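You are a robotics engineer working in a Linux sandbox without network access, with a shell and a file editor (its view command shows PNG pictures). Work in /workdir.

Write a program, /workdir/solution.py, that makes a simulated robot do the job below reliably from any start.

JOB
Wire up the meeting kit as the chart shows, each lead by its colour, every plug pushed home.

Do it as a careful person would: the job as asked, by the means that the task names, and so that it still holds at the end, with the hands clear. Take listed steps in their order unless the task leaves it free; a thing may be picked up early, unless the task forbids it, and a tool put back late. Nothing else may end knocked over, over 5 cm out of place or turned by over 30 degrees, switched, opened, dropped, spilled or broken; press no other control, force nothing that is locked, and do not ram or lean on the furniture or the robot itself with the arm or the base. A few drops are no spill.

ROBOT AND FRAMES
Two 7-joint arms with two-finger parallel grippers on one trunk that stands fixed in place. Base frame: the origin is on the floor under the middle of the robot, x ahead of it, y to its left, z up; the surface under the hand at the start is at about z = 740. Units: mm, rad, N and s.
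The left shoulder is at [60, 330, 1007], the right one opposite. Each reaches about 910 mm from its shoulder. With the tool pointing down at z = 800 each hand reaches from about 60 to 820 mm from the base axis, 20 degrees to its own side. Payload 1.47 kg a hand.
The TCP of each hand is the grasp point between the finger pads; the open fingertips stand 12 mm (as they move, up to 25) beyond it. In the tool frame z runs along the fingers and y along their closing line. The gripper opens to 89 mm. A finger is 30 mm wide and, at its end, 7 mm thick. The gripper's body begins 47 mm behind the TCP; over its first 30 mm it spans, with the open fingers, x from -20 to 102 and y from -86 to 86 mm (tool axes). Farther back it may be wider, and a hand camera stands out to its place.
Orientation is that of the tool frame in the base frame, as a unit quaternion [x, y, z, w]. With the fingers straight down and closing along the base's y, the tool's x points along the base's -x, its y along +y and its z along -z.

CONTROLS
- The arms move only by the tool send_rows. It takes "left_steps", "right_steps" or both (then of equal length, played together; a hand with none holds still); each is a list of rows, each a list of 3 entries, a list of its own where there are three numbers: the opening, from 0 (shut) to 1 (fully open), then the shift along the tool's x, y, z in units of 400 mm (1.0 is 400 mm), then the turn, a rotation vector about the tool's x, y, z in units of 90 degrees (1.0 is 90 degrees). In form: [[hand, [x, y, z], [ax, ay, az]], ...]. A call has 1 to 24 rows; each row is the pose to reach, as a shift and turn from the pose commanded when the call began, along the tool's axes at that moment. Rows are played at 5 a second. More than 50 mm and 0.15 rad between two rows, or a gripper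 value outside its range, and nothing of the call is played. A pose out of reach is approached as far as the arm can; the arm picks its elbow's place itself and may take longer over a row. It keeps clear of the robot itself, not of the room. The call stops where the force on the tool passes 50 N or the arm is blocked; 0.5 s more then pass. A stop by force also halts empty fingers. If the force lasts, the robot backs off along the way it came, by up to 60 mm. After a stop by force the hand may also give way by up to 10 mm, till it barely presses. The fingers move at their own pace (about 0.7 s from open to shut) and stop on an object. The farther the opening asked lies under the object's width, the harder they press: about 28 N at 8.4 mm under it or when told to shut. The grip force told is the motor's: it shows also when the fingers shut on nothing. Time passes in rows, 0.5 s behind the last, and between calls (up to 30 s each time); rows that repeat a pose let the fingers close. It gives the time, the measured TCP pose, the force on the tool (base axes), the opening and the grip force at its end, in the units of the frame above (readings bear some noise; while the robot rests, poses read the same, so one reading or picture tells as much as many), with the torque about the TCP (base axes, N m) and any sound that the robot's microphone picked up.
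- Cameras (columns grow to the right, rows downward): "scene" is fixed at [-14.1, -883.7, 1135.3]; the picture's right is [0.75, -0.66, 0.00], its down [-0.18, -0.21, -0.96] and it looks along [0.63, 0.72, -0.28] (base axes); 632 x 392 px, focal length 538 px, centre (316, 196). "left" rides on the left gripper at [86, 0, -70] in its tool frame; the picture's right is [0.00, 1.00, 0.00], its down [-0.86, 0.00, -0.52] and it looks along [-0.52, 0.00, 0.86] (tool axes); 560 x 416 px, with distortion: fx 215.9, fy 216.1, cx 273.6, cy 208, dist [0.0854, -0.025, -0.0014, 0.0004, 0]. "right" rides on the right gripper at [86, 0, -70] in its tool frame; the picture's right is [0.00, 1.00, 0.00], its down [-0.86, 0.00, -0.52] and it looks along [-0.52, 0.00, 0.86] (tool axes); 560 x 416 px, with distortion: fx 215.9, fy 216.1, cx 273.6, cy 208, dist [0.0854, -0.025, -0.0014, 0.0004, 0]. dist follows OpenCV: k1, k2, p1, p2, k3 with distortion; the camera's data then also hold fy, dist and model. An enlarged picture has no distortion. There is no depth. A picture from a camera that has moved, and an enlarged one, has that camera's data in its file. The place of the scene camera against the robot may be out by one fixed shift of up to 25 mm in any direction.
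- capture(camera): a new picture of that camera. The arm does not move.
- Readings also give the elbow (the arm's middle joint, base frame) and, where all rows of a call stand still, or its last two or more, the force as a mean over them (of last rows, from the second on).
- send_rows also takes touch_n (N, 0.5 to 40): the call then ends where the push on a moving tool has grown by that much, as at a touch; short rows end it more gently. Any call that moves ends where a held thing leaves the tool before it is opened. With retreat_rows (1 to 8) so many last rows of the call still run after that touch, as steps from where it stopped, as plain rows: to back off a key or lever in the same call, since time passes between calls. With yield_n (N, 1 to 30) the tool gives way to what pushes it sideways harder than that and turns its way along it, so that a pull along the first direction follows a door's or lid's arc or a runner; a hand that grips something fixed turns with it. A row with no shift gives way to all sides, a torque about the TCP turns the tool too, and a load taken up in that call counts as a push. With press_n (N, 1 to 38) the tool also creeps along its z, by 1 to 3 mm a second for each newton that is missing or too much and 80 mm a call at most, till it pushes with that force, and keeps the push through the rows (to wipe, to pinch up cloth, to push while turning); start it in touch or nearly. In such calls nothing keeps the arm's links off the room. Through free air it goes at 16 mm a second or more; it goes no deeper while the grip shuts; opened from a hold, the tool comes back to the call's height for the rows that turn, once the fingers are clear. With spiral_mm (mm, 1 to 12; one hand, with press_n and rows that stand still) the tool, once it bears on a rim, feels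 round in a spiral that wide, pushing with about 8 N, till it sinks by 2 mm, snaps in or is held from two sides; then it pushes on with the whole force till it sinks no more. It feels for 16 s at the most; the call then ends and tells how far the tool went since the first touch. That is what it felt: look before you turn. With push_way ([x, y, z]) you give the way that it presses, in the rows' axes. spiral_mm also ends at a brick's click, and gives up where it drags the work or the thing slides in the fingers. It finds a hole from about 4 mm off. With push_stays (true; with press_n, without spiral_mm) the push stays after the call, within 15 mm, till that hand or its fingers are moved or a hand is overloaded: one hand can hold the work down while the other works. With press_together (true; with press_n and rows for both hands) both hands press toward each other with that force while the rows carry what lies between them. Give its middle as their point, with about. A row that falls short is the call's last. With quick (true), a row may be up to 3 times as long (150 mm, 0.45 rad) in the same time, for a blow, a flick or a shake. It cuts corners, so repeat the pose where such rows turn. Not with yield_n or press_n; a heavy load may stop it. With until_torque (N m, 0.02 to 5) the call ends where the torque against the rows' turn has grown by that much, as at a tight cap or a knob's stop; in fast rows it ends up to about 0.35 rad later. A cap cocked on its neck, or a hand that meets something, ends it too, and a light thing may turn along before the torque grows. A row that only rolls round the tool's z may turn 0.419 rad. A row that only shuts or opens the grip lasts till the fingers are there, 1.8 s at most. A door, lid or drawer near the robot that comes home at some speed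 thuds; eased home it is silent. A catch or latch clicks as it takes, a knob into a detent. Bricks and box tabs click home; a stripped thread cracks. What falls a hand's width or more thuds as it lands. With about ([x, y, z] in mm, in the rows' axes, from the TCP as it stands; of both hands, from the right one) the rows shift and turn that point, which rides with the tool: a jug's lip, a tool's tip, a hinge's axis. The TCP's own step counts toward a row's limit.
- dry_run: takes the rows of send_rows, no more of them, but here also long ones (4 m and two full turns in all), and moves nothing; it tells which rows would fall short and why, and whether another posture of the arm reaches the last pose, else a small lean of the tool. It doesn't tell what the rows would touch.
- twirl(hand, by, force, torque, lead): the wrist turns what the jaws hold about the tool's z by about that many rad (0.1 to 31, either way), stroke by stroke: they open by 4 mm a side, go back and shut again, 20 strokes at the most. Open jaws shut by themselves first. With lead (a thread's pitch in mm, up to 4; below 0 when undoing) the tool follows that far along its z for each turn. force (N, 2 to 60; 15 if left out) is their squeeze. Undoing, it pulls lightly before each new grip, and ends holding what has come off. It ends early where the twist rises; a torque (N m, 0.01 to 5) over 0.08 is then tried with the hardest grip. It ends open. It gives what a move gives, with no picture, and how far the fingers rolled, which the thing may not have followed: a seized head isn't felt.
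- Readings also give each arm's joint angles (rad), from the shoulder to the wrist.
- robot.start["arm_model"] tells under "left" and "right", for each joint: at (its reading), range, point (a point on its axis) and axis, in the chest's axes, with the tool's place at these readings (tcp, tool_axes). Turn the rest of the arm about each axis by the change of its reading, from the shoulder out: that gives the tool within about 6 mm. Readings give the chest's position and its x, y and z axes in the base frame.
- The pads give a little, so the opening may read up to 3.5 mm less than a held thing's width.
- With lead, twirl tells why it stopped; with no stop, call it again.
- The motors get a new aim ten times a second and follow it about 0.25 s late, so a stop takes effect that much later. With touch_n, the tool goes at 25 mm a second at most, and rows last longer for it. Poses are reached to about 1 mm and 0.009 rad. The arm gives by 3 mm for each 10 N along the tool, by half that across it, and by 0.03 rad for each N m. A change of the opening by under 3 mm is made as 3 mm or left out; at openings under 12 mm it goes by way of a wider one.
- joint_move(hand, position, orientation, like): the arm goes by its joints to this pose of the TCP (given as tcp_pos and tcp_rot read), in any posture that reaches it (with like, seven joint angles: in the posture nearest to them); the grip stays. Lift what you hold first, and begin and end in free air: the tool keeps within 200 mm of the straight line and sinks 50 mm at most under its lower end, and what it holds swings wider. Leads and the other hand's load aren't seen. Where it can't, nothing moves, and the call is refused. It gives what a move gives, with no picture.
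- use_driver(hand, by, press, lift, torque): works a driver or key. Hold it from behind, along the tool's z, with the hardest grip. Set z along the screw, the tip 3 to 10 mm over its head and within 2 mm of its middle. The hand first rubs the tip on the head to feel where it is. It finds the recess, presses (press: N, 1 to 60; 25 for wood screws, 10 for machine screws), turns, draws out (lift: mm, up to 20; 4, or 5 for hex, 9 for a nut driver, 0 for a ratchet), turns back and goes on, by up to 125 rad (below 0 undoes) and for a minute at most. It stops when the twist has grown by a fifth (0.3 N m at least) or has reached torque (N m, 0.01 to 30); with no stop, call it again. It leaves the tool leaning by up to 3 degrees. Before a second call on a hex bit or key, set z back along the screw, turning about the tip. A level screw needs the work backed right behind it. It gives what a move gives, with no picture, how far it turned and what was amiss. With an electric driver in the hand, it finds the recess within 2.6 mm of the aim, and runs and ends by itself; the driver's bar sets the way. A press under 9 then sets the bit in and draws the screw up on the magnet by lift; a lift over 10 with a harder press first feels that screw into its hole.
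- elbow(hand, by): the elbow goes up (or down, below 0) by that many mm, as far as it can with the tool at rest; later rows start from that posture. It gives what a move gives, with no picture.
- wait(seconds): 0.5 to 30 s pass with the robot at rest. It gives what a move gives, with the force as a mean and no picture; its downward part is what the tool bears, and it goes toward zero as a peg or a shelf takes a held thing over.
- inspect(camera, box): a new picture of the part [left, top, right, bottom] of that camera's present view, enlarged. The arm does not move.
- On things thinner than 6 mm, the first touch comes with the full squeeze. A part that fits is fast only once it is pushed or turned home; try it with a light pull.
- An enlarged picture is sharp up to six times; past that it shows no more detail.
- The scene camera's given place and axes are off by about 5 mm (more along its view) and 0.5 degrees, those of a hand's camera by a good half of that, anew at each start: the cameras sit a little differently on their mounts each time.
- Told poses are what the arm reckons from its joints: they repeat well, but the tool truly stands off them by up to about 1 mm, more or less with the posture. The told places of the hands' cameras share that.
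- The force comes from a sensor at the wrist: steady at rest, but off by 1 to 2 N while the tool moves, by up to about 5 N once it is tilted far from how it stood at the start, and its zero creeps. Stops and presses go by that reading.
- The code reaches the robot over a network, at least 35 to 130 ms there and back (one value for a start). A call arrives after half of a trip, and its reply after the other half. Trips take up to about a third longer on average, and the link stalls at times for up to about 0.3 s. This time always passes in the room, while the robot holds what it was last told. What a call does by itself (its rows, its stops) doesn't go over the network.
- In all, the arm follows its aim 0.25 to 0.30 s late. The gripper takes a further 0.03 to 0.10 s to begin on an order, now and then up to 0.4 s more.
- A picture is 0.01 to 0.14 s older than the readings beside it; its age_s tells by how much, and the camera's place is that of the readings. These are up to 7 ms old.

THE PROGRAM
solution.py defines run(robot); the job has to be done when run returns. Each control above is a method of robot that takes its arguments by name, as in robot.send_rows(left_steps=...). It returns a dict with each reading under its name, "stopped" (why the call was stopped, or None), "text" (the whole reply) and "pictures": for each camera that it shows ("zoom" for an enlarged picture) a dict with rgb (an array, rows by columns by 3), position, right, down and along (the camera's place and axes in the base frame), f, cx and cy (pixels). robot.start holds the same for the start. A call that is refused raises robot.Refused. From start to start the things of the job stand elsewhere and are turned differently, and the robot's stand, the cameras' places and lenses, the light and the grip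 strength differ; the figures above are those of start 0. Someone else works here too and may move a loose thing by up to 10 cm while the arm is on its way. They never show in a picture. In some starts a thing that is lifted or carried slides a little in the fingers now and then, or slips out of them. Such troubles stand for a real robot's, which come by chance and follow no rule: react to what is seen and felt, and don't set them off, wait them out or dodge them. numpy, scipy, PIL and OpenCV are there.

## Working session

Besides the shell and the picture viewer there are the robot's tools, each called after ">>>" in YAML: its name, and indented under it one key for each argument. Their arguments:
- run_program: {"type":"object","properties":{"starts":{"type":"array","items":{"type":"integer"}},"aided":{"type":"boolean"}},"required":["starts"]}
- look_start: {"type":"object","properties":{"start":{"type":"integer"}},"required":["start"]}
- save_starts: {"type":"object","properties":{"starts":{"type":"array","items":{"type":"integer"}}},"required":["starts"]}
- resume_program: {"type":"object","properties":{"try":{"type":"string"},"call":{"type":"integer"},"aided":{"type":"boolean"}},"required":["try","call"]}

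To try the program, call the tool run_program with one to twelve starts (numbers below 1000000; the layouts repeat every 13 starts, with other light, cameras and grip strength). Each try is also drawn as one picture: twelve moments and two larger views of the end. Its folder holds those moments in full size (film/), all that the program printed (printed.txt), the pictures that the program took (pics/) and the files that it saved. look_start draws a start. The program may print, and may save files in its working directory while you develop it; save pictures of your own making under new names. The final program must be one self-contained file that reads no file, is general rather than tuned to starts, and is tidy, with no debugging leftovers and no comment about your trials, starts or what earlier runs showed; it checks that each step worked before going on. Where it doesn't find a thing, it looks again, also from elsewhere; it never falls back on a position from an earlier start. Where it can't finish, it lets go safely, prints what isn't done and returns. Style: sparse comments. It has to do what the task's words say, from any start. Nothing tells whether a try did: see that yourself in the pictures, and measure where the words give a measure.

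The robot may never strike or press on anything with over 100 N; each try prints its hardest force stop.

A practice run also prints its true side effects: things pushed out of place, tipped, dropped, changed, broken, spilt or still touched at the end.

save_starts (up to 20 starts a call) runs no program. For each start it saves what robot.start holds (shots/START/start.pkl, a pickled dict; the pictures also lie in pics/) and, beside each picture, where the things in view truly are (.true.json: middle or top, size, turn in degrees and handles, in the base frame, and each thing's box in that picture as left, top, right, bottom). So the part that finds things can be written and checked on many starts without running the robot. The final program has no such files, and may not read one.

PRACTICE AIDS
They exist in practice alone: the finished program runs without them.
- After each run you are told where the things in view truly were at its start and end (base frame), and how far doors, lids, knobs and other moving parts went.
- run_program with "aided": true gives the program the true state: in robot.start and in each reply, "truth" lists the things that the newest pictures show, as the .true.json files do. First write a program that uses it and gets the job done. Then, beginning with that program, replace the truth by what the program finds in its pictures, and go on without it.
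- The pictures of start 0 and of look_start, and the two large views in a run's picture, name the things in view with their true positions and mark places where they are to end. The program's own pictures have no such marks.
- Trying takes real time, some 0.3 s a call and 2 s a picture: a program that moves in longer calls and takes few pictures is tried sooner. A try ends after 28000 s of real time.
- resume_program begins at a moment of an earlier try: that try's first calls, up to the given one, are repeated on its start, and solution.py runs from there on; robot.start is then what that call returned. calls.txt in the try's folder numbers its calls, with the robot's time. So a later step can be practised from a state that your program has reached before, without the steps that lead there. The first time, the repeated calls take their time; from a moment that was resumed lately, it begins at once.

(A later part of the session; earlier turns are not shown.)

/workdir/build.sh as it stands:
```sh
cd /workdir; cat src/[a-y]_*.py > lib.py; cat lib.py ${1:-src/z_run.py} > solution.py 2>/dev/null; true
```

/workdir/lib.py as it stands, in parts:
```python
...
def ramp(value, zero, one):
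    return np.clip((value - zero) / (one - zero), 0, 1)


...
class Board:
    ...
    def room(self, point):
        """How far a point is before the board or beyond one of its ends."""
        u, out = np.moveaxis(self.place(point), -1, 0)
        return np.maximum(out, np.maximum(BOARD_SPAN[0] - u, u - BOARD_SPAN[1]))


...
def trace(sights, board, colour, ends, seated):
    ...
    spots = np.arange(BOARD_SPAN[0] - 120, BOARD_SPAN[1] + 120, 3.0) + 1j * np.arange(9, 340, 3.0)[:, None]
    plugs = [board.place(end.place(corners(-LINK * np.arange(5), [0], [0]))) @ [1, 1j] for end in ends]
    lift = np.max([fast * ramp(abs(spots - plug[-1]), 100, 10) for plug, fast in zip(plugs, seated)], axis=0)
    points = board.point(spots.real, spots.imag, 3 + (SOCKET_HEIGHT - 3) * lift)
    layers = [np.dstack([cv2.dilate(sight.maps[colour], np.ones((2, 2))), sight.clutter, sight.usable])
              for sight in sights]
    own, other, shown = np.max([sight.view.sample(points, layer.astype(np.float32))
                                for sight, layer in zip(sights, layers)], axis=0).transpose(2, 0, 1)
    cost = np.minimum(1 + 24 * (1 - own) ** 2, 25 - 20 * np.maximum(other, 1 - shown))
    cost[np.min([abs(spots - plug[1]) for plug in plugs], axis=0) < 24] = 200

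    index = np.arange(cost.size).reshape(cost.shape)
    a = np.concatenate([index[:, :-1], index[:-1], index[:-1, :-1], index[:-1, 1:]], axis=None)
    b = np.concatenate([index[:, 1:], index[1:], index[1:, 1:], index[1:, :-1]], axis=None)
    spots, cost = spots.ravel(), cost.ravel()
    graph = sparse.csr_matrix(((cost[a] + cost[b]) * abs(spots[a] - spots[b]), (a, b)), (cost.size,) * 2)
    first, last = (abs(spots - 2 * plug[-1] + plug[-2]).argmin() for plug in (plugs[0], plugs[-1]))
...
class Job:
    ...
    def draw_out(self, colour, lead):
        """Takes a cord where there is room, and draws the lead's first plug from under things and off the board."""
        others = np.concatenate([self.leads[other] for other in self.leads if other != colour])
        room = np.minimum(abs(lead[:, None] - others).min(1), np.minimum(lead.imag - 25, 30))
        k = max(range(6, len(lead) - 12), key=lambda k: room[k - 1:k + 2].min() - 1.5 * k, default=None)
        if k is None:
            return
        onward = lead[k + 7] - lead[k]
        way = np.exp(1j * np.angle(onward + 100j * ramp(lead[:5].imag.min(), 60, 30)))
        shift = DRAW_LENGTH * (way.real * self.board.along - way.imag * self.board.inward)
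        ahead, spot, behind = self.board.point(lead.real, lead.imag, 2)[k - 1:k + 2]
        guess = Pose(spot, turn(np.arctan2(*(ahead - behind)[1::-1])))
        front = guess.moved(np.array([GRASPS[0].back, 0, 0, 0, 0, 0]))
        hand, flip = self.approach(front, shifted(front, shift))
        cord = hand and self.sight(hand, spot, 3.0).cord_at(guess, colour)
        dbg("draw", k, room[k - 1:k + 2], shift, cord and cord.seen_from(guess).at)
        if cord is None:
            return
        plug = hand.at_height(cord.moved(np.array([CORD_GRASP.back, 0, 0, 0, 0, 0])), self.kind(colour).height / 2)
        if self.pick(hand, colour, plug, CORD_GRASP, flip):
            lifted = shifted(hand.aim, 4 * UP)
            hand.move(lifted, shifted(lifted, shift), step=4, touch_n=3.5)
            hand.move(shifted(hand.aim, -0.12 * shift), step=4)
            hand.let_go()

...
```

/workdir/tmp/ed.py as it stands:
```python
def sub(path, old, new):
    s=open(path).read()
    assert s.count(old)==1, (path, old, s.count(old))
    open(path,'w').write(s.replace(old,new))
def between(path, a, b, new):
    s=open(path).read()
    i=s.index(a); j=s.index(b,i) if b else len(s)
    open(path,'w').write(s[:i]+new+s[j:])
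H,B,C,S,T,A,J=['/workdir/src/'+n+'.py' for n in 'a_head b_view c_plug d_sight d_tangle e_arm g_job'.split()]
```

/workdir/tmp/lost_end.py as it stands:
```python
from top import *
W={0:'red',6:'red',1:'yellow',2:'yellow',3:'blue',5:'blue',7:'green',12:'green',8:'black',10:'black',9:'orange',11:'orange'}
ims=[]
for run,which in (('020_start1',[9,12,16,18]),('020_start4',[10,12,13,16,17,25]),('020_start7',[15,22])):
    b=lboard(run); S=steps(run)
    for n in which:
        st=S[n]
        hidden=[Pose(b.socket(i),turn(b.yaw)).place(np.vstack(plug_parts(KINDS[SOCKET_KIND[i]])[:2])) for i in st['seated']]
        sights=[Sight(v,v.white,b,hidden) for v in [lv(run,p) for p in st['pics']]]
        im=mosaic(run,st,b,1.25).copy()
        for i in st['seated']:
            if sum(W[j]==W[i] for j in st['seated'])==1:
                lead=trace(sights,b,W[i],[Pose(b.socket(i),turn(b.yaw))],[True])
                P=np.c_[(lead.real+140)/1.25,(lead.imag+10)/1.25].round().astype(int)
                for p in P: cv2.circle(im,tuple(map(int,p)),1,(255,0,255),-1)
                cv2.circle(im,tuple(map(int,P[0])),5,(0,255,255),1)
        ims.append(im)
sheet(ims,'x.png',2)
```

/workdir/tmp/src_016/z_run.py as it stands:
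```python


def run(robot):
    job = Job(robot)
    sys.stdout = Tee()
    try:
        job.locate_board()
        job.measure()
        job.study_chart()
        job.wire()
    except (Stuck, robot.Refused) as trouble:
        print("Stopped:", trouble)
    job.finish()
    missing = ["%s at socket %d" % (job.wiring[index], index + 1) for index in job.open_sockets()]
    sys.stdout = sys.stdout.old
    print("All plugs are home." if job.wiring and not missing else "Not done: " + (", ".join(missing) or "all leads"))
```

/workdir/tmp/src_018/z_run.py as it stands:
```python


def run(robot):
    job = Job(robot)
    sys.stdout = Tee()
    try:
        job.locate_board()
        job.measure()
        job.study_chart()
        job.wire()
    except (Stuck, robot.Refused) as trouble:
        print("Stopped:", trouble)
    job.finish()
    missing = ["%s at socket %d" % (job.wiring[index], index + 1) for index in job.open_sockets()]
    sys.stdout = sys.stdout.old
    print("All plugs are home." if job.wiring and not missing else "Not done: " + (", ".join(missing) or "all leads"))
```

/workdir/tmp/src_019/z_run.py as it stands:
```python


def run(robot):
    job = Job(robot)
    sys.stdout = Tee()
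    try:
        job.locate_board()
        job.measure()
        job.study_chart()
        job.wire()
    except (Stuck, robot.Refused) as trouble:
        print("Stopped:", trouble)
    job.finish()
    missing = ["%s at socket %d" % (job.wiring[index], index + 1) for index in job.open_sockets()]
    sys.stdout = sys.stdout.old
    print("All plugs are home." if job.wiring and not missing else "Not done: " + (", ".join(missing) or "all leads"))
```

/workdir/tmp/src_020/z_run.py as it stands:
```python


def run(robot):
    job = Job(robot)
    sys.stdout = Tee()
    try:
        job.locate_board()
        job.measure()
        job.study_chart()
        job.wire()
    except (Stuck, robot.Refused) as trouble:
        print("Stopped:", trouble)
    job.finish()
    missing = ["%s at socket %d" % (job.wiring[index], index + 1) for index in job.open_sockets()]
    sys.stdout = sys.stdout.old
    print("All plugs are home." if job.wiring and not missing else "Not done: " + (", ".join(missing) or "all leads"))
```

View /workdir/tmp/x.png

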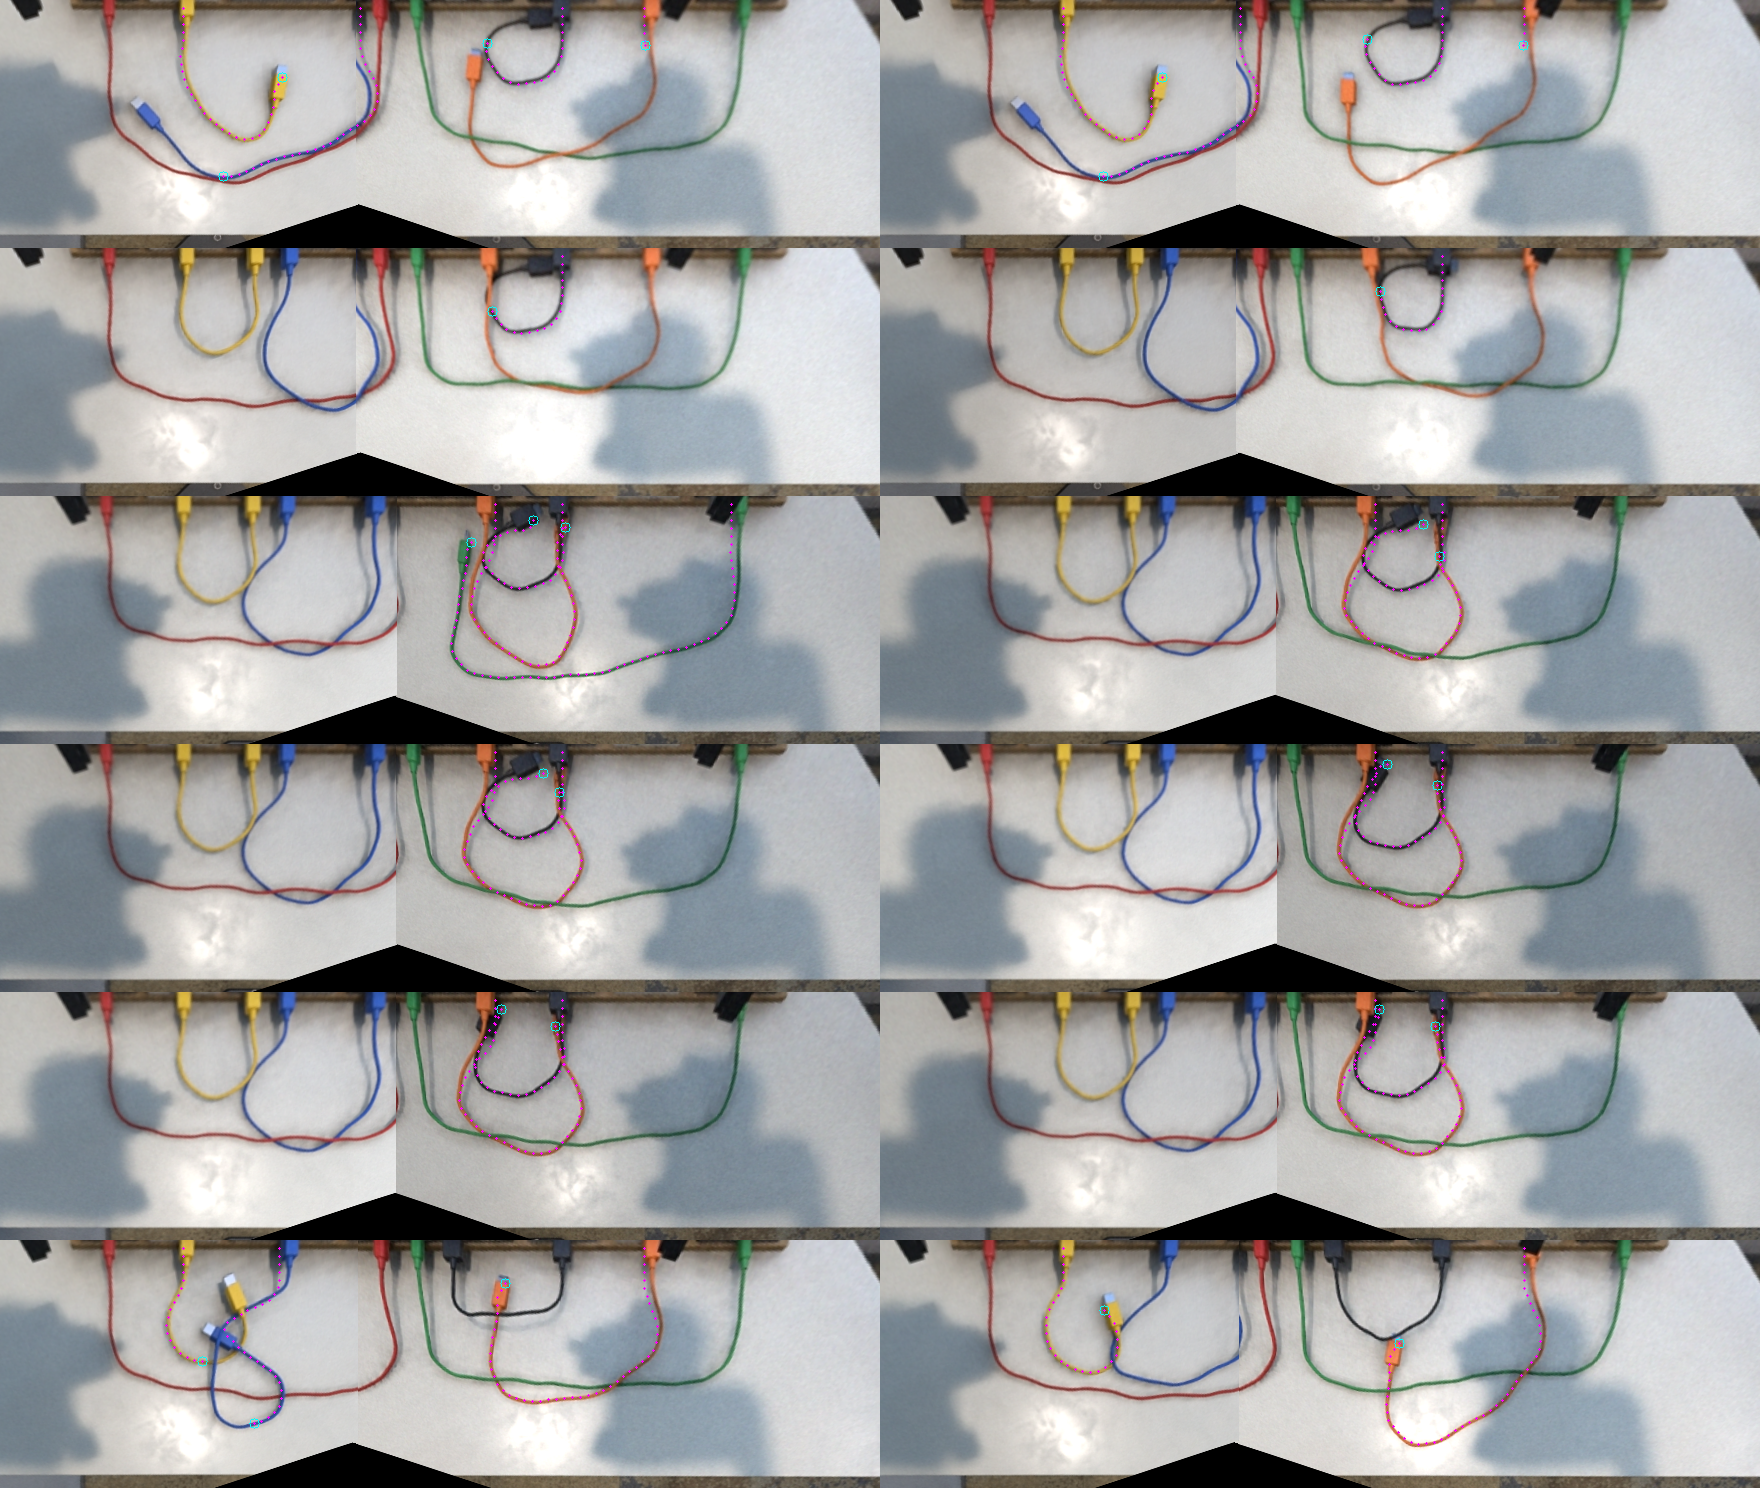

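```bash
cd /workdir/tmp; cat > e25.py <<'E'
from ed import *
sub(T, "    cost = np.minimum(1 + 24 * (1 - own) ** 2, ", "    own = own if len(ends) == 2 else ramp(own, 0.1, 0.5)\n    cost = np.minimum(1 + 24 * (1 - own) ** 2, ")
sub(J, '''        k = max(range(6, len(lead) - 12), key=lambda k: room[k - 1:k + 2].min() - 1.5 * k, default=None)
''', '''        k = max(range(1, len(lead) - 11), default=None,
                key=lambda k: room[k - 1:k + 2].min() - 1.5 * k - 20 * max(0, 6 - k))
''')
E
python3 e25.py; cd ..; bash build.sh; cd tmp; python3 lost_end.py
```

```text
(no output)
```

View /workdir/tmp/x.png

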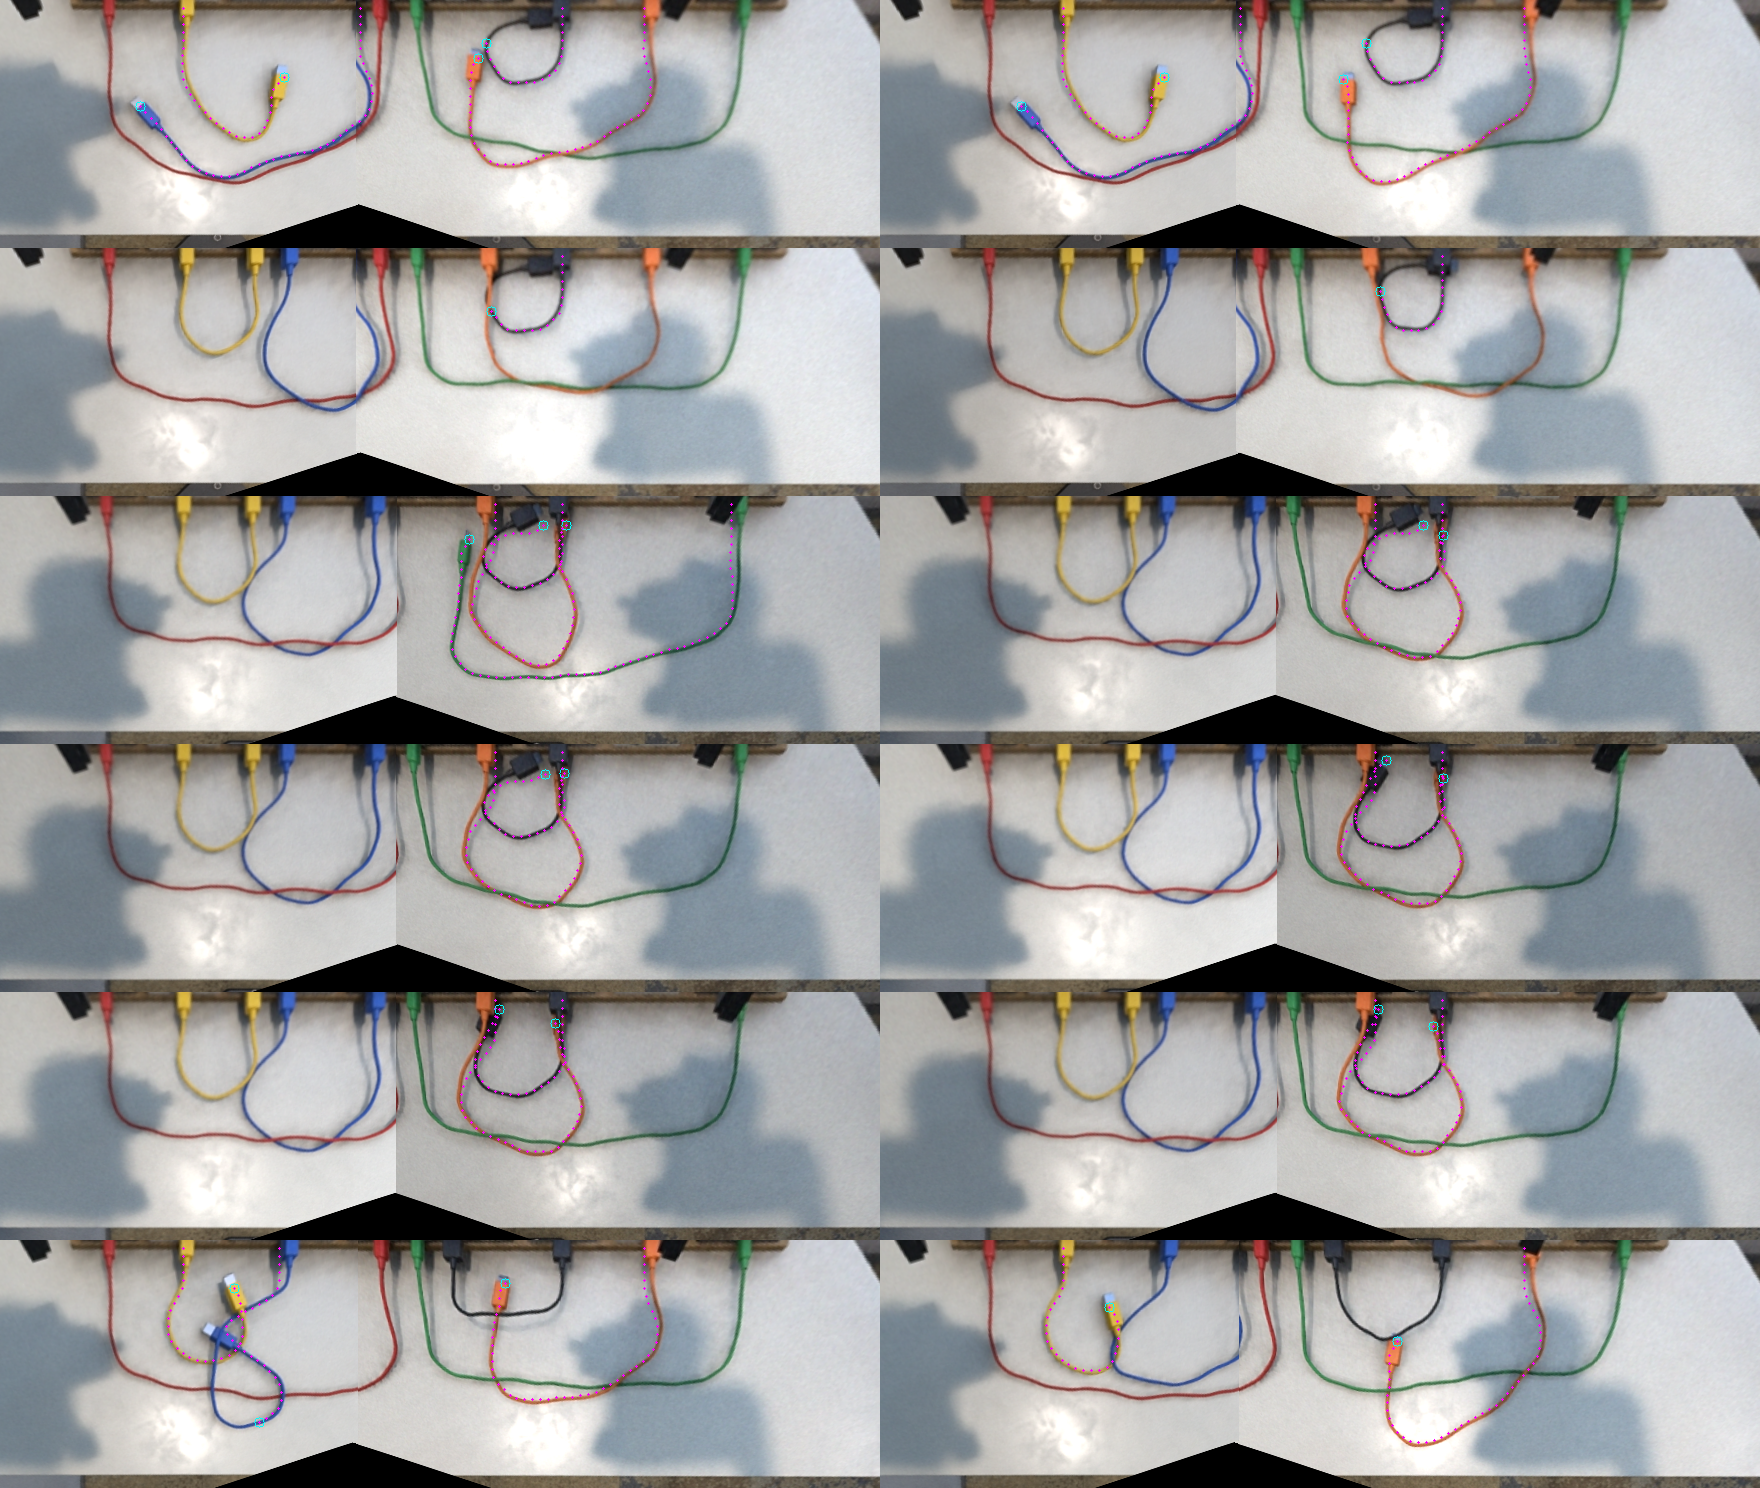

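```bash
cd /workdir; python3 final.py; python3 -c "import solution"; cp solution.py tmp/solution_022.py; rm -rf tmp/src_022; cp -r src tmp/src_022
```

```text
unused def run
1561 lines
```

>>> run_program:
  starts: [208,209,210,211,212,213,214,215,216,217,218,219]

```text
start 208: the program ran to its end; ended at 703 s after 451 calls; force stops 0; side effects: none; picture: runs/022_start208/film.png
truly, at the start (base frame, mm): red lead middle [456.0, 88.0, 742.0]; red plug middle [579.0, 273.0, 746.0], turned -90.0 degrees; red plug middle [577.0, -97.0, 746.0], turned -90.0 degrees; blue lead middle [383.0, 104.0, 741.0]; blue plug middle [490.0, 229.0, 748.0], turned -90.0 degrees; blue plug middle [470.0, -30.0, 747.0], turned -93.0 degrees; yellow lead middle [515.0, 183.0, 742.0]; yellow plug middle [598.0, 233.0, 747.0], turned -105.0 degrees; yellow plug middle [562.0, 98.0, 747.0], turned -105.0 degrees; green lead middle [446.0, -314.0, 742.0]; green plug middle [574.0, -132.0, 746.0], turned -91.0 degrees; green plug middle [566.0, -502.0, 746.0], turned -91.0 degrees; orange lead middle [467.0, -309.0, 742.0]; orange plug middle [542.0, -169.0, 746.0], turned -81.0 degrees; orange plug middle [581.0, -421.0, 746.0], turned -81.0 degrees; black lead middle [547.0, -308.0, 742.0]
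truly, at the end (base frame, mm): red lead middle [505.0, 119.0, 749.0]; red plug middle [634.0, 305.0, 768.0], turned -90.0 degrees; red plug middle [635.0, -48.0, 768.0], turned -90.0 degrees; blue lead middle [525.0, 49.0, 753.0]; blue plug middle [636.0, 96.0, 768.0], turned -91.0 degrees; blue plug middle [636.0, -6.0, 769.0], turned -90.0 degrees; yellow lead middle [561.0, 176.0, 761.0]; yellow plug middle [636.0, 215.0, 768.0], turned -91.0 degrees; yellow plug middle [636.0, 136.0, 768.0], turned -90.0 degrees; green lead middle [512.0, -282.0, 749.0]; green plug middle [637.0, -90.0, 768.0], turned -90.0 degrees; green plug middle [637.0, -470.0, 768.0], turned -90.0 degrees; orange lead middle [529.0, -267.0, 752.0]; orange plug middle [634.0, -174.0, 768.0], turned -91.0 degrees; orange plug middle [634.0, -362.0, 768.0], turned -90.0 degrees; black lead middle [566.0, -195.0, 762.0]
All plugs are home.

start 209: the program ran to its end; ended at 705 s after 430 calls; force stops 0; side effects: none; picture: runs/022_start209/film.png
truly, at the start (base frame, mm): red lead middle [376.0, 165.0, 742.0]; red plug middle [535.0, 321.0, 746.0], turned -102.0 degrees; red plug middle [457.0, -41.0, 746.0], turned -102.0 degrees; blue lead middle [410.0, 101.0, 743.0]; blue plug middle [453.0, 255.0, 747.0], turned -68.0 degrees; blue plug middle [547.0, 18.0, 747.0], turned -68.0 degrees; yellow lead middle [452.0, 189.0, 742.0]; yellow plug middle [536.0, 237.0, 747.0], turned -106.0 degrees; yellow plug middle [497.0, 103.0, 747.0], turned -106.0 degrees; green lead middle [414.0, -311.0, 743.0]; green plug middle [564.0, -148.0, 746.0], turned -98.0 degrees; green plug middle [506.0, -513.0, 746.0], turned -100.0 degrees; orange lead middle [409.0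, -288.0, 743.0]; orange plug middle [539.0, -193.0, 746.0], turned -106.0 degrees; orange plug middle [461.0, -436.0, 746.0], turned -106.0 degrees; black lead middle [482.0, -318.0, 742.0]
truly, at the end (base frame, mm): red lead middle [454.0, 126.0, 749.0]; red plug middle [585.0, 305.0, 768.0], turned -90.0 degrees; red plug middle [585.0, -48.0, 768.0], turned -90.0 degrees; blue lead middle [476.0, 51.0, 752.0]; blue plug middle [586.0, 96.0, 768.0], turned -90.0 degrees; blue plug middle [586.0, -6.0, 768.0], turned -90.0 degrees; yellow lead middle [511.0, 176.0, 760.0]; yellow plug middle [586.0, 215.0, 768.0], turned -90.0 degrees; yellow plug middle [586.0, 136.0, 768.0], turned -90.0 degrees; green lead middle [465.0, -285.0, 750.0]; green plug middle [587.0, -90.0, 768.0], turned -90.0 degrees; green plug middle [587.0, -470.0, 768.0], turned -90.0 degrees; orange lead middle [479.0, -268.0, 753.0]; orange plug middle [584.0, -174.0, 768.0], turned -90.0 degrees; orange plug middle [584.0, -362.0, 768.0], turned -90.0 degrees; black lead middle [516.0, -195.0, 762.0]
All plugs are home.

start 210: the program ran to its end; ended at 754 s after 462 calls; force stops 0; side effects: none; picture: runs/022_start210/film.png
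truly, at the start (base frame, mm): red lead middle [426.0, 192.0, 726.0]; red plug middle [562.0, 363.0, 746.0], turned -92.0 degrees; red plug middle [528.0, -4.0, 748.0], turned -97.0 degrees; blue lead middle [549.0, 218.0, 743.0]; blue plug middle [662.0, 335.0, 747.0], turned -94.0 degrees; blue plug middle [633.0, 86.0, 747.0], turned -94.0 degrees; yellow lead middle [558.0, 226.0, 742.0]; yellow plug middle [653.0, 252.0, 747.0], turned -120.0 degrees; yellow plug middle [582.0, 135.0, 747.0], turned -118.0 degrees; green lead middle [445.0, -329.0, 740.0]; green plug middle [498.0, -112.0, 746.0], turned -70.0 degrees; green plug middle [626.0, -460.0, 746.0], turned -70.0 degrees; orange lead middle [526.0, -293.0, 743.0]; orange plug middle [593.0, -166.0, 746.0], turned -94.0 degrees; orange plug middle [644.0, -413.0, 746.0], turned -87.0 degrees; black lead middle [512.0, -265.0, 744.0]
truly, at the end (base frame, mm): red lead middle [553.0, 181.0, 749.0]; red plug middle [685.0, 355.0, 768.0], turned -90.0 degrees; red plug middle [685.0, 2.0, 768.0], turned -90.0 degrees; blue lead middle [577.0, 94.0, 752.0]; blue plug middle [686.0, 146.0, 768.0], turned -91.0 degrees; blue plug middle [686.0, 44.0, 768.0], turned -90.0 degrees; yellow lead middle [611.0, 225.0, 759.0]; yellow plug middle [686.0, 265.0, 768.0], turned -90.0 degrees; yellow plug middle [686.0, 186.0, 768.0], turned -90.0 degrees; green lead middle [561.0, -232.0, 749.0]; green plug middle [687.0, -40.0, 768.0], turned -90.0 degrees; green plug middle [686.0, -420.0, 768.0], turned -90.0 degrees; orange lead middle [602.0, -223.0, 755.0]; orange plug middle [684.0, -124.0, 768.0], turned -91.0 degrees; orange plug middle [684.0, -312.0, 768.0], turned -89.0 degrees; black lead middle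 [616.0, -145.0, 762.0]
All plugs are home.

start 211: the program ran to its end; ended at 742 s after 471 calls; force stops 0; side effects: none; picture: runs/022_start211/film.png
truly, at the start (base frame, mm): red lead middle [213.0, 264.0, 720.0]; red plug middle [305.0, 461.0, 748.0], turned -82.0 degrees; red plug middle [353.0, 97.0, 747.0], turned -84.0 degrees; blue lead middle [282.0, 281.0, 743.0]; blue plug middle [382.0, 407.0, 747.0], turned -91.0 degrees; blue plug middle [377.0, 152.0, 747.0], turned -91.0 degrees; yellow lead middle [359.0, 326.0, 742.0]; yellow plug middle [452.0, 356.0, 747.0], turned -118.0 degrees; yellow plug middle [385.0, 233.0, 747.0], turned -118.0 degrees; green lead middle [249.0, -154.0, 742.0]; green plug middle [408.0, 2.0, 746.0], turned -101.0 degrees; green plug middle [335.0, -360.0, 746.0], turned -101.0 degrees; orange lead middle [317.0, -130.0, 742.0]; orange plug middle [459.0, -58.0, 746.0], turned -116.0 degrees; orange plug middle [346.0, -287.0, 746.0], turned -116.0 degrees; black lead middle [390.0, -166.0, 742.0]
truly, at the end (base frame, mm): red lead middle [354.0, 271.0, 749.0]; red plug middle [485.0, 455.0, 768.0], turned -90.0 degrees; red plug middle [485.0, 102.0, 768.0], turned -90.0 degrees; blue lead middle [375.0, 195.0, 752.0]; blue plug middle [486.0, 246.0, 768.0], turned -90.0 degrees; blue plug middle [486.0, 144.0, 768.0], turned -89.0 degrees; yellow lead middle [411.0, 326.0, 760.0]; yellow plug middle [486.0, 365.0, 768.0], turned -90.0 degrees; yellow plug middle [486.0, 286.0, 768.0], turned -90.0 degrees; green lead middle [362.0, -128.0, 749.0]; green plug middle [487.0, 60.0, 768.0], turned -90.0 degrees; green plug middle [487.0, -320.0, 768.0], turned -90.0 degrees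; orange lead middle [380.0, -116.0, 751.0]; orange plug middle [484.0, -24.0, 767.0], turned -90.0 degrees; orange plug middle [484.0, -212.0, 768.0], turned -90.0 degrees; black lead middle [416.0, -45.0, 762.0]
All plugs are home.

start 212: the program ran to its end; ended at 684 s after 447 calls; force stops 0; side effects: none; picture: runs/022_start212/film.png
truly, at the start (base frame, mm): red lead middle [389.0, 200.0, 734.0]; red plug middle [502.0, 391.0, 746.0], turned -87.0 degrees; red plug middle [520.0, 21.0, 746.0], turned -88.0 degrees; blue lead middle [469.0, 220.0, 743.0]; blue plug middle [587.0, 328.0, 747.0], turned -100.0 degrees; blue plug middle [541.0, 77.0, 747.0], turned -100.0 degrees; yellow lead middle [498.0, 175.0, 742.0]; yellow plug middle [547.0, 259.0, 747.0], turned -77.0 degrees; yellow plug middle [580.0, 123.0, 747.0], turned -77.0 degrees; green lead middle [425.0, -247.0, 742.0]; green plug middle [590.0, -88.0, 746.0], turned -98.0 degrees; green plug middle [512.0, -450.0, 746.0], turned -100.0 degrees; orange lead middle [431.0, -189.0, 745.0]; orange plug middle [476.0, -30.0, 746.0], turned -68.0 degrees; orange plug middle [561.0, -290.0, 746.0], turned -77.0 degrees; black lead middle [519.0, -250.0, 742.0]
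truly, at the end (base frame, mm): red lead middle [504.0, 175.0, 749.0]; red plug middle [635.0, 355.0, 768.0], turned -90.0 degrees; red plug middle [635.0, 2.0, 768.0], turned -90.0 degrees; blue lead middle [526.0, 103.0, 753.0]; blue plug middle [636.0, 146.0, 768.0], turned -90.0 degrees; blue plug middle [636.0, 44.0, 768.0], turned -90.0 degrees; yellow lead middle [561.0, 226.0, 760.0]; yellow plug middle [636.0, 265.0, 768.0], turned -91.0 degrees; yellow plug middle [636.0, 186.0, 768.0], turned -90.0 degrees; green lead middle [512.0, -228.0, 749.0]; green plug middle [637.0, -40.0, 768.0], turned -90.0 degrees; green plug middle [637.0, -420.0, 768.0], turned -90.0 degrees; orange lead middle [529.0, -219.0, 754.0]; orange plug middle [634.0, -124.0, 769.0], turned -90.0 degrees; orange plug middle [634.0, -312.0, 768.0], turned -89.0 degrees; black lead middle [566.0, -145.0, 760.0]
All plugs are home.

start 213: the program ran to its end; ended at 671 s after 449 calls; force stops 0; side effects: none; picture: runs/022_start213/film.png
truly, at the start (base frame, mm): red lead middle [332.0, 160.0, 729.0]; red plug middle [460.0, 339.0, 746.0], turned -91.0 degrees; red plug middle [445.0, -31.0, 746.0], turned -94.0 degrees; blue lead middle [368.0, 104.0, 743.0]; blue plug middle [427.0, 253.0, 747.0], turned -74.0 degrees; blue plug middle [496.0, 7.0, 747.0], turned -74.0 degrees; yellow lead middle [400.0, 120.0, 742.0]; yellow plug middle [450.0, 204.0, 747.0], turned -76.0 degrees; yellow plug middle [483.0, 68.0, 747.0], turned -76.0 degrees; green lead middle [453.0, -351.0, 743.0]; green plug middle [547.0, -155.0, 746.0], turned -87.0 degrees; green plug middle [567.0, -525.0, 746.0], turned -87.0 degrees; orange lead middle [341.0,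 -288.0, 742.0]; orange plug middle [432.0, -157.0, 746.0], turned -88.0 degrees; orange plug middle [441.0, -412.0, 746.0], turned -88.0 degrees; black lead middle [481.0, -356.0, 742.0]
truly, at the end (base frame, mm): red lead middle [454.0, 124.0, 749.0]; red plug middle [585.0, 305.0, 768.0], turned -90.0 degrees; red plug middle [584.0, -48.0, 768.0], turned -90.0 degrees; blue lead middle [475.0, 49.0, 752.0]; blue plug middle [586.0, 96.0, 768.0], turned -90.0 degrees; blue plug middle [586.0, -6.0, 768.0], turned -90.0 degrees; yellow lead middle [512.0, 176.0, 760.0]; yellow plug middle [586.0, 215.0, 768.0], turned -91.0 degrees; yellow plug middle [586.0, 136.0, 768.0], turned -90.0 degrees; green lead middle [481.0, -284.0, 749.0]; green plug middle [587.0, -90.0, 768.0], turned -90.0 degrees; green plug middle [587.0, -470.0, 768.0], turned -90.0 degrees; orange lead middle [479.0, -267.0, 753.0]; orange plug middle [584.0, -174.0, 768.0], turned -91.0 degrees; orange plug middle [584.0, -362.0, 768.0], turned -90.0 degrees; black lead middle [516.0, -195.0, 763.0]
All plugs are home.

start 214: the program ran to its end; ended at 754 s after 467 calls; force stops 0; side effects: none; picture: runs/022_start214/film.png
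truly, at the start (base frame, mm): red lead middle [390.0, 122.0, 736.0]; red plug middle [511.0, 308.0, 746.0], turned -89.0 degrees; red plug middle [517.0, -62.0, 746.0], turned -89.0 degrees; blue lead middle [431.0, 131.0, 743.0]; blue plug middle [523.0, 262.0, 747.0], turned -88.0 degrees; blue plug middle [533.0, 7.0, 747.0], turned -88.0 degrees; yellow lead middle [436.0, 149.0, 742.0]; yellow plug middle [517.0, 202.0, 747.0], turned -103.0 degrees; yellow plug middle [487.0, 66.0, 747.0], turned -103.0 degrees; green lead middle [447.0, -302.0, 742.0]; green plug middle [554.0, -108.0, 746.0], turned -83.0 degrees; green plug middle [586.0, -477.0, 746.0], turned -85.0 degrees; orange lead middle [415.0, -256.0, 744.0]; orange plug middle [556.0, -185.0, 746.0], turned -116.0 degrees; orange plug middle [445.0, -411.0, 746.0], turned -116.0 degrees; black lead middle [516.0, -318.0, 742.0]
truly, at the end (base frame, mm): red lead middle [504.0, 122.0, 749.0]; red plug middle [635.0, 305.0, 768.0], turned -90.0 degrees; red plug middle [635.0, -48.0, 768.0], turned -90.0 degrees; blue lead middle [525.0, 48.0, 752.0]; blue plug middle [636.0, 96.0, 768.0], turned -90.0 degrees; blue plug middle [636.0, -6.0, 768.0], turned -90.0 degrees; yellow lead middle [561.0, 176.0, 760.0]; yellow plug middle [636.0, 215.0, 768.0], turned -90.0 degrees; yellow plug middle [636.0, 136.0, 768.0], turned -90.0 degrees; green lead middle [512.0, -282.0, 749.0]; green plug middle [637.0, -90.0, 768.0], turned -90.0 degrees; green plug middle [637.0, -470.0, 768.0], turned -90.0 degrees; orange lead middle [529.0, -267.0, 753.0]; orange plug middle [634.0, -174.0, 768.0], turned -90.0 degrees; orange plug middle [634.0, -362.0, 769.0], turned -90.0 degrees; black lead middle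 [566.0, -195.0, 763.0]
All plugs are home.

start 215: the program ran to its end; ended at 719 s after 445 calls; force stops 0; side effects: none; picture: runs/022_start215/film.png
truly, at the start (base frame, mm): red lead middle [479.0, 133.0, 742.0]; red plug middle [566.0, 336.0, 746.0], turned -80.0 degrees; red plug middle [632.0, -28.0, 746.0], turned -80.0 degrees; blue lead middle [430.0, 112.0, 743.0]; blue plug middle [496.0, 254.0, 748.0], turned -79.0 degrees; blue plug middle [555.0, 5.0, 747.0], turned -81.0 degrees; yellow lead middle [543.0, 62.0, 742.0]; yellow plug middle [561.0, 153.0, 747.0], turned -54.0 degrees; yellow plug middle [643.0, 39.0, 747.0], turned -54.0 degrees; green lead middle [485.0, -339.0, 743.0]; green plug middle [590.0, -143.0, 746.0], turned -82.0 degrees; green plug middle [626.0, -511.0, 746.0], turned -85.0 degrees; orange lead middle [468.0, -285.0, 743.0]; orange plug middle [592.0, -184.0, 746.0], turned -104.0 degrees; orange plug middle [529.0, -431.0, 747.0], turned -105.0 degrees; black lead middle [556.0, -343.0, 742.0]
truly, at the end (base frame, mm): red lead middle [557.0, 124.0, 749.0]; red plug middle [685.0, 305.0, 768.0], turned -90.0 degrees; red plug middle [685.0, -48.0, 768.0], turned -90.0 degrees; blue lead middle [573.0, 49.0, 755.0]; blue plug middle [686.0, 96.0, 768.0], turned -91.0 degrees; blue plug middle [686.0, -6.0, 769.0], turned -90.0 degrees; yellow lead middle [612.0, 185.0, 761.0]; yellow plug middle [686.0, 215.0, 768.0], turned -90.0 degrees; yellow plug middle [686.0, 136.0, 768.0], turned -90.0 degrees; green lead middle [565.0, -289.0, 750.0]; green plug middle [687.0, -90.0, 768.0], turned -90.0 degrees; green plug middle [687.0, -470.0, 768.0], turned -90.0 degrees; orange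 lead middle [578.0, -267.0, 754.0]; orange plug middle [684.0, -174.0, 768.0], turned -90.0 degrees; orange plug middle [683.0, -362.0, 769.0], turned -90.0 degrees; black lead middle [616.0, -195.0, 762.0]
All plugs are home.

start 216: the program ran to its end; ended at 759 s after 460 calls; force stops 0; side effects: none; picture: runs/022_start216/film.png
truly, at the start (base frame, mm): red lead middle [511.0, 164.0, 743.0]; red plug middle [649.0, 341.0, 746.0], turned -90.0 degrees; red plug middle [617.0, -27.0, 746.0], turned -98.0 degrees; blue lead middle [504.0, 142.0, 744.0]; blue plug middle [598.0, 277.0, 747.0], turned -82.0 degrees; blue plug middle [605.0, 25.0, 747.0], turned -86.0 degrees; yellow lead middle [512.0, 155.0, 742.0]; yellow plug middle [592.0, 200.0, 747.0], turned -113.0 degrees; yellow plug middle [558.0, 63.0, 747.0], turned -113.0 degrees; green lead middle [503.0, -318.0, 743.0]; green plug middle [628.0, -143.0, 746.0], turned -97.0 degrees; green plug middle [611.0, -513.0, 746.0], turned -95.0 degrees; orange lead middle [473.0, -310.0, 743.0]; orange plug middle [567.0, -183.0, 746.0], turned -89.0 degrees; orange plug middle [570.0, -437.0, 746.0], turned -90.0 degrees; black lead middle [578.0, -372.0, 742.0]
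truly, at the end (base frame, mm): red lead middle [554.0, 127.0, 749.0]; red plug middle [685.0, 305.0, 768.0], turned -90.0 degrees; red plug middle [685.0, -48.0, 768.0], turned -90.0 degrees; blue lead middle [577.0, 54.0, 753.0]; blue plug middle [686.0, 96.0, 768.0], turned -90.0 degrees; blue plug middle [686.0, -6.0, 768.0], turned -90.0 degrees; yellow lead middle [611.0, 175.0, 761.0]; yellow plug middle [686.0, 215.0, 768.0], turned -90.0 degrees; yellow plug middle [686.0, 136.0, 768.0], turned -90.0 degrees; green lead middle [565.0, -280.0, 749.0]; green plug middle [687.0, -90.0, 768.0], turned -90.0 degrees; green plug middle [687.0, -470.0, 768.0], turned -90.0 degrees; orange lead middle [578.0, -271.0, 752.0]; orange plug middle [684.0, -174.0, 768.0], turned -90.0 degrees; orange plug middle [684.0, -362.0, 767.0], turned -89.0 degrees; black lead middle [616.0, -195.0, 763.0]
All plugs are home.

start 217: the program ran to its end; ended at 717 s after 457 calls; force stops 0; side effects: none; picture: runs/022_start217/film.png
truly, at the start (base frame, mm): red lead middle [472.0, 319.0, 742.0]; red plug middle [576.0, 515.0, 746.0], turned -84.0 degrees; red plug middle [612.0, 146.0, 746.0], turned -84.0 degrees; blue lead middle [394.0, 259.0, 743.0]; blue plug middle [466.0, 402.0, 747.0], turned -79.0 degrees; blue plug middle [513.0, 152.0, 747.0], turned -79.0 degrees; yellow lead middle [493.0, 325.0, 742.0]; yellow plug middle [585.0, 359.0, 747.0], turned -116.0 degrees; yellow plug middle [524.0, 232.0, 747.0], turned -116.0 degrees; green lead middle [431.0, -193.0, 742.0]; green plug middle [546.0, -1.0, 746.0], turned -87.0 degrees; green plug middle [566.0, -371.0, 746.0], turned -87.0 degrees; orange lead middle [496.0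, -184.0, 742.0]; orange plug middle [592.0, -57.0, 746.0], turned -90.0 degrees; orange plug middle [590.0, -312.0, 746.0], turned -90.0 degrees; black lead middle [510.0, -189.0, 742.0]
truly, at the end (base frame, mm): red lead middle [509.0, 287.0, 749.0]; red plug middle [635.0, 455.0, 768.0], turned -90.0 degrees; red plug middle [635.0, 102.0, 768.0], turned -90.0 degrees; blue lead middle [524.0, 197.0, 754.0]; blue plug middle [636.0, 246.0, 768.0], turned -90.0 degrees; blue plug middle [636.0, 144.0, 769.0], turned -90.0 degrees; yellow lead middle [561.0, 326.0, 761.0]; yellow plug middle [636.0, 365.0, 768.0], turned -90.0 degrees; yellow plug middle [636.0, 286.0, 769.0], turned -90.0 degrees; green lead middle [512.0, -133.0, 749.0]; green plug middle [636.0, 60.0, 768.0], turned -90.0 degrees; green plug middle [637.0, -320.0, 768.0], turned -90.0 degrees; orange lead middle [529.0, -117.0, 752.0]; orange plug middle [634.0, -24.0, 768.0], turned -90.0 degrees; orange plug middle [634.0, -212.0, 768.0], turned -90.0 degrees; black lead middle [566.0, -45.0, 762.0]
All plugs are home.

start 218: the program ran to its end; ended at 850 s after 517 calls; force stops 0; side effects: none; picture: runs/022_start218/film.png
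truly, at the start (base frame, mm): red lead middle [412.0, 80.0, 725.0]; red plug middle [466.0, 295.0, 746.0], turned -70.0 degrees; red plug middle [586.0, -55.0, 746.0], turned -72.0 degrees; blue lead middle [420.0, 109.0, 738.0]; blue plug middle [509.0, 242.0, 747.0], turned -87.0 degrees; blue plug middle [523.0, -13.0, 747.0], turned -86.0 degrees; yellow lead middle [549.0, 164.0, 742.0]; yellow plug middle [639.0, 202.0, 747.0], turned -113.0 degrees; yellow plug middle [583.0, 73.0, 747.0], turned -113.0 degrees; green lead middle [474.0, -308.0, 742.0]; green plug middle [615.0, -135.0, 746.0], turned -95.0 degrees; green plug middle [581.0, -504.0, 746.0], turned -95.0 degrees; orange lead middle [515.0, -291.0, 742.0]; orange plug middle [625.0, -174.0, 746.0], turned -98.0 degrees; orange plug middle [593.0, -426.0, 746.0], turned -94.0 degrees; black lead middle [526.0, -315.0, 744.0]
truly, at the end (base frame, mm): red lead middle [555.0, 119.0, 749.0]; red plug middle [685.0, 305.0, 768.0], turned -90.0 degrees; red plug middle [685.0, -48.0, 768.0], turned -90.0 degrees; blue lead middle [575.0, 45.0, 752.0]; blue plug middle [686.0, 96.0, 768.0], turned -90.0 degrees; blue plug middle [686.0, -6.0, 768.0], turned -89.0 degrees; yellow lead middle [611.0, 175.0, 761.0]; yellow plug middle [686.0, 215.0, 768.0], turned -90.0 degrees; yellow plug middle [686.0, 136.0, 768.0], turned -90.0 degrees; green lead middle [562.0, -278.0, 749.0]; green plug middle [687.0, -90.0, 768.0], turned -90.0 degrees; green plug middle [687.0, -470.0, 768.0], turned -90.0 degrees; orange lead middle [579.0, -268.0, 753.0]; orange plug middle [684.0, -174.0, 768.0], turned -91.0 degrees; orange plug middle [684.0, -362.0, 768.0], turned -90.0 degrees; black lead middle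 [628.0, -210.0, 760.0]
All plugs are home.

start 219: the program ran to its end; ended at 936 s after 528 calls; force stops 0; side effects: none; picture: runs/022_start219/film.png
truly, at the start (base frame, mm): red lead middle [448.0, 208.0, 742.0]; red plug middle [583.0, 384.0, 746.0], turned -94.0 degrees; red plug middle [557.0, 15.0, 746.0], turned -94.0 degrees; blue lead middle [340.0, 145.0, 743.0]; blue plug middle [446.0, 265.0, 747.0], turned -94.0 degrees; blue plug middle [428.0, 11.0, 747.0], turned -94.0 degrees; yellow lead middle [484.0, 183.0, 742.0]; yellow plug middle [567.0, 235.0, 747.0], turned -103.0 degrees; yellow plug middle [534.0, 99.0, 747.0], turned -103.0 degrees; green lead middle [351.0, -367.0, 741.0]; green plug middle [394.0, -148.0, 746.0], turned -67.0 degrees; green plug middle [538.0, -489.0, 746.0], turned -67.0 degrees; orange lead middle [380.0, -294.0, 742.0]; orange plug middle [479.0, -169.0, 746.0], turned -92.0 degrees; orange plug middle [471.0, -424.0, 746.0], turned -92.0 degrees; black lead middle [494.0, -310.0, 742.0]
truly, at the end (base frame, mm): red lead middle [464.0, 136.0, 749.0]; red plug middle [585.0, 305.0, 768.0], turned -90.0 degrees; red plug middle [585.0, -48.0, 768.0], turned -90.0 degrees; blue lead middle [474.0, 48.0, 753.0]; blue plug middle [586.0, 96.0, 768.0], turned -91.0 degrees; blue plug middle [586.0, -6.0, 768.0], turned -90.0 degrees; yellow lead middle [511.0, 176.0, 761.0]; yellow plug middle [586.0, 215.0, 768.0], turned -90.0 degrees; yellow plug middle [586.0, 136.0, 768.0], turned -90.0 degrees; green lead middle [462.0, -283.0, 749.0]; green plug middle [587.0, -90.0, 768.0], turned -90.0 degrees; green plug middle [587.0, -470.0, 768.0], turned -90.0 degrees; orange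 lead middle [479.0, -267.0, 752.0]; orange plug middle [584.0, -174.0, 768.0], turned -90.0 degrees; orange plug middle [584.0, -362.0, 768.0], turned -90.0 degrees; black lead middle [516.0, -195.0, 763.0]
All plugs are home.
```

```bash
cd /workdir; cmp solution.py tmp/solution_022.py && echo same; ls runs/022_start218 runs/022_start218/pics | tail -40; tail -32 runs/022_start218/calls.txt | grep inspect; cat runs/022_start218/pics/$(ls runs/022_start218/pics | grep json | tail -1) | head -c 600
```

```text
same
495_zoom.json
495_zoom.png
506_zoom.json
506_zoom.png
509_left.json
509_left.png
510_right.json
510_right.png
513_zoom.json
513_zoom.png
518_zoom.json
518_zoom.png
522_zoom.json
522_zoom.png
537_zoom.json
537_zoom.png
543_zoom.json
543_zoom.png
544_zoom.json
544_zoom.png
545_zoom.json
545_zoom.png
549_zoom.json
549_zoom.png
554_zoom.json
554_zoom.png
555_zoom.json
555_zoom.png
556_zoom.json
556_zoom.png
557_zoom.json
557_zoom.png
558_zoom.json
558_zoom.png
562_zoom.json
562_zoom.png
563_zoom.json
563_zoom.png
567_zoom.json
567_zoom.png
486 803.9 s inspect
491 816.7 s inspect
492 816.8 s inspect
493 816.9 s inspect
497 821.2 s inspect
502 827.3 s inspect
503 827.4 s inspect
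504 827.5 s inspect
505 827.6 s inspect
506 827.7 s inspect
510 831.9 s inspect
511 832.0 s inspect
515 842.0 s inspect
{"position": [581.5, -533.1, 930.4], "right": [0.0961, 0.9954, 0.006], "down": [0.8519, -0.0855, 0.5166], "along": [0.5148, -0.0445, -0.8562], "f": 863.9, "cx": -39.2, "cy": 218.3, "age_s": 0.049}
```

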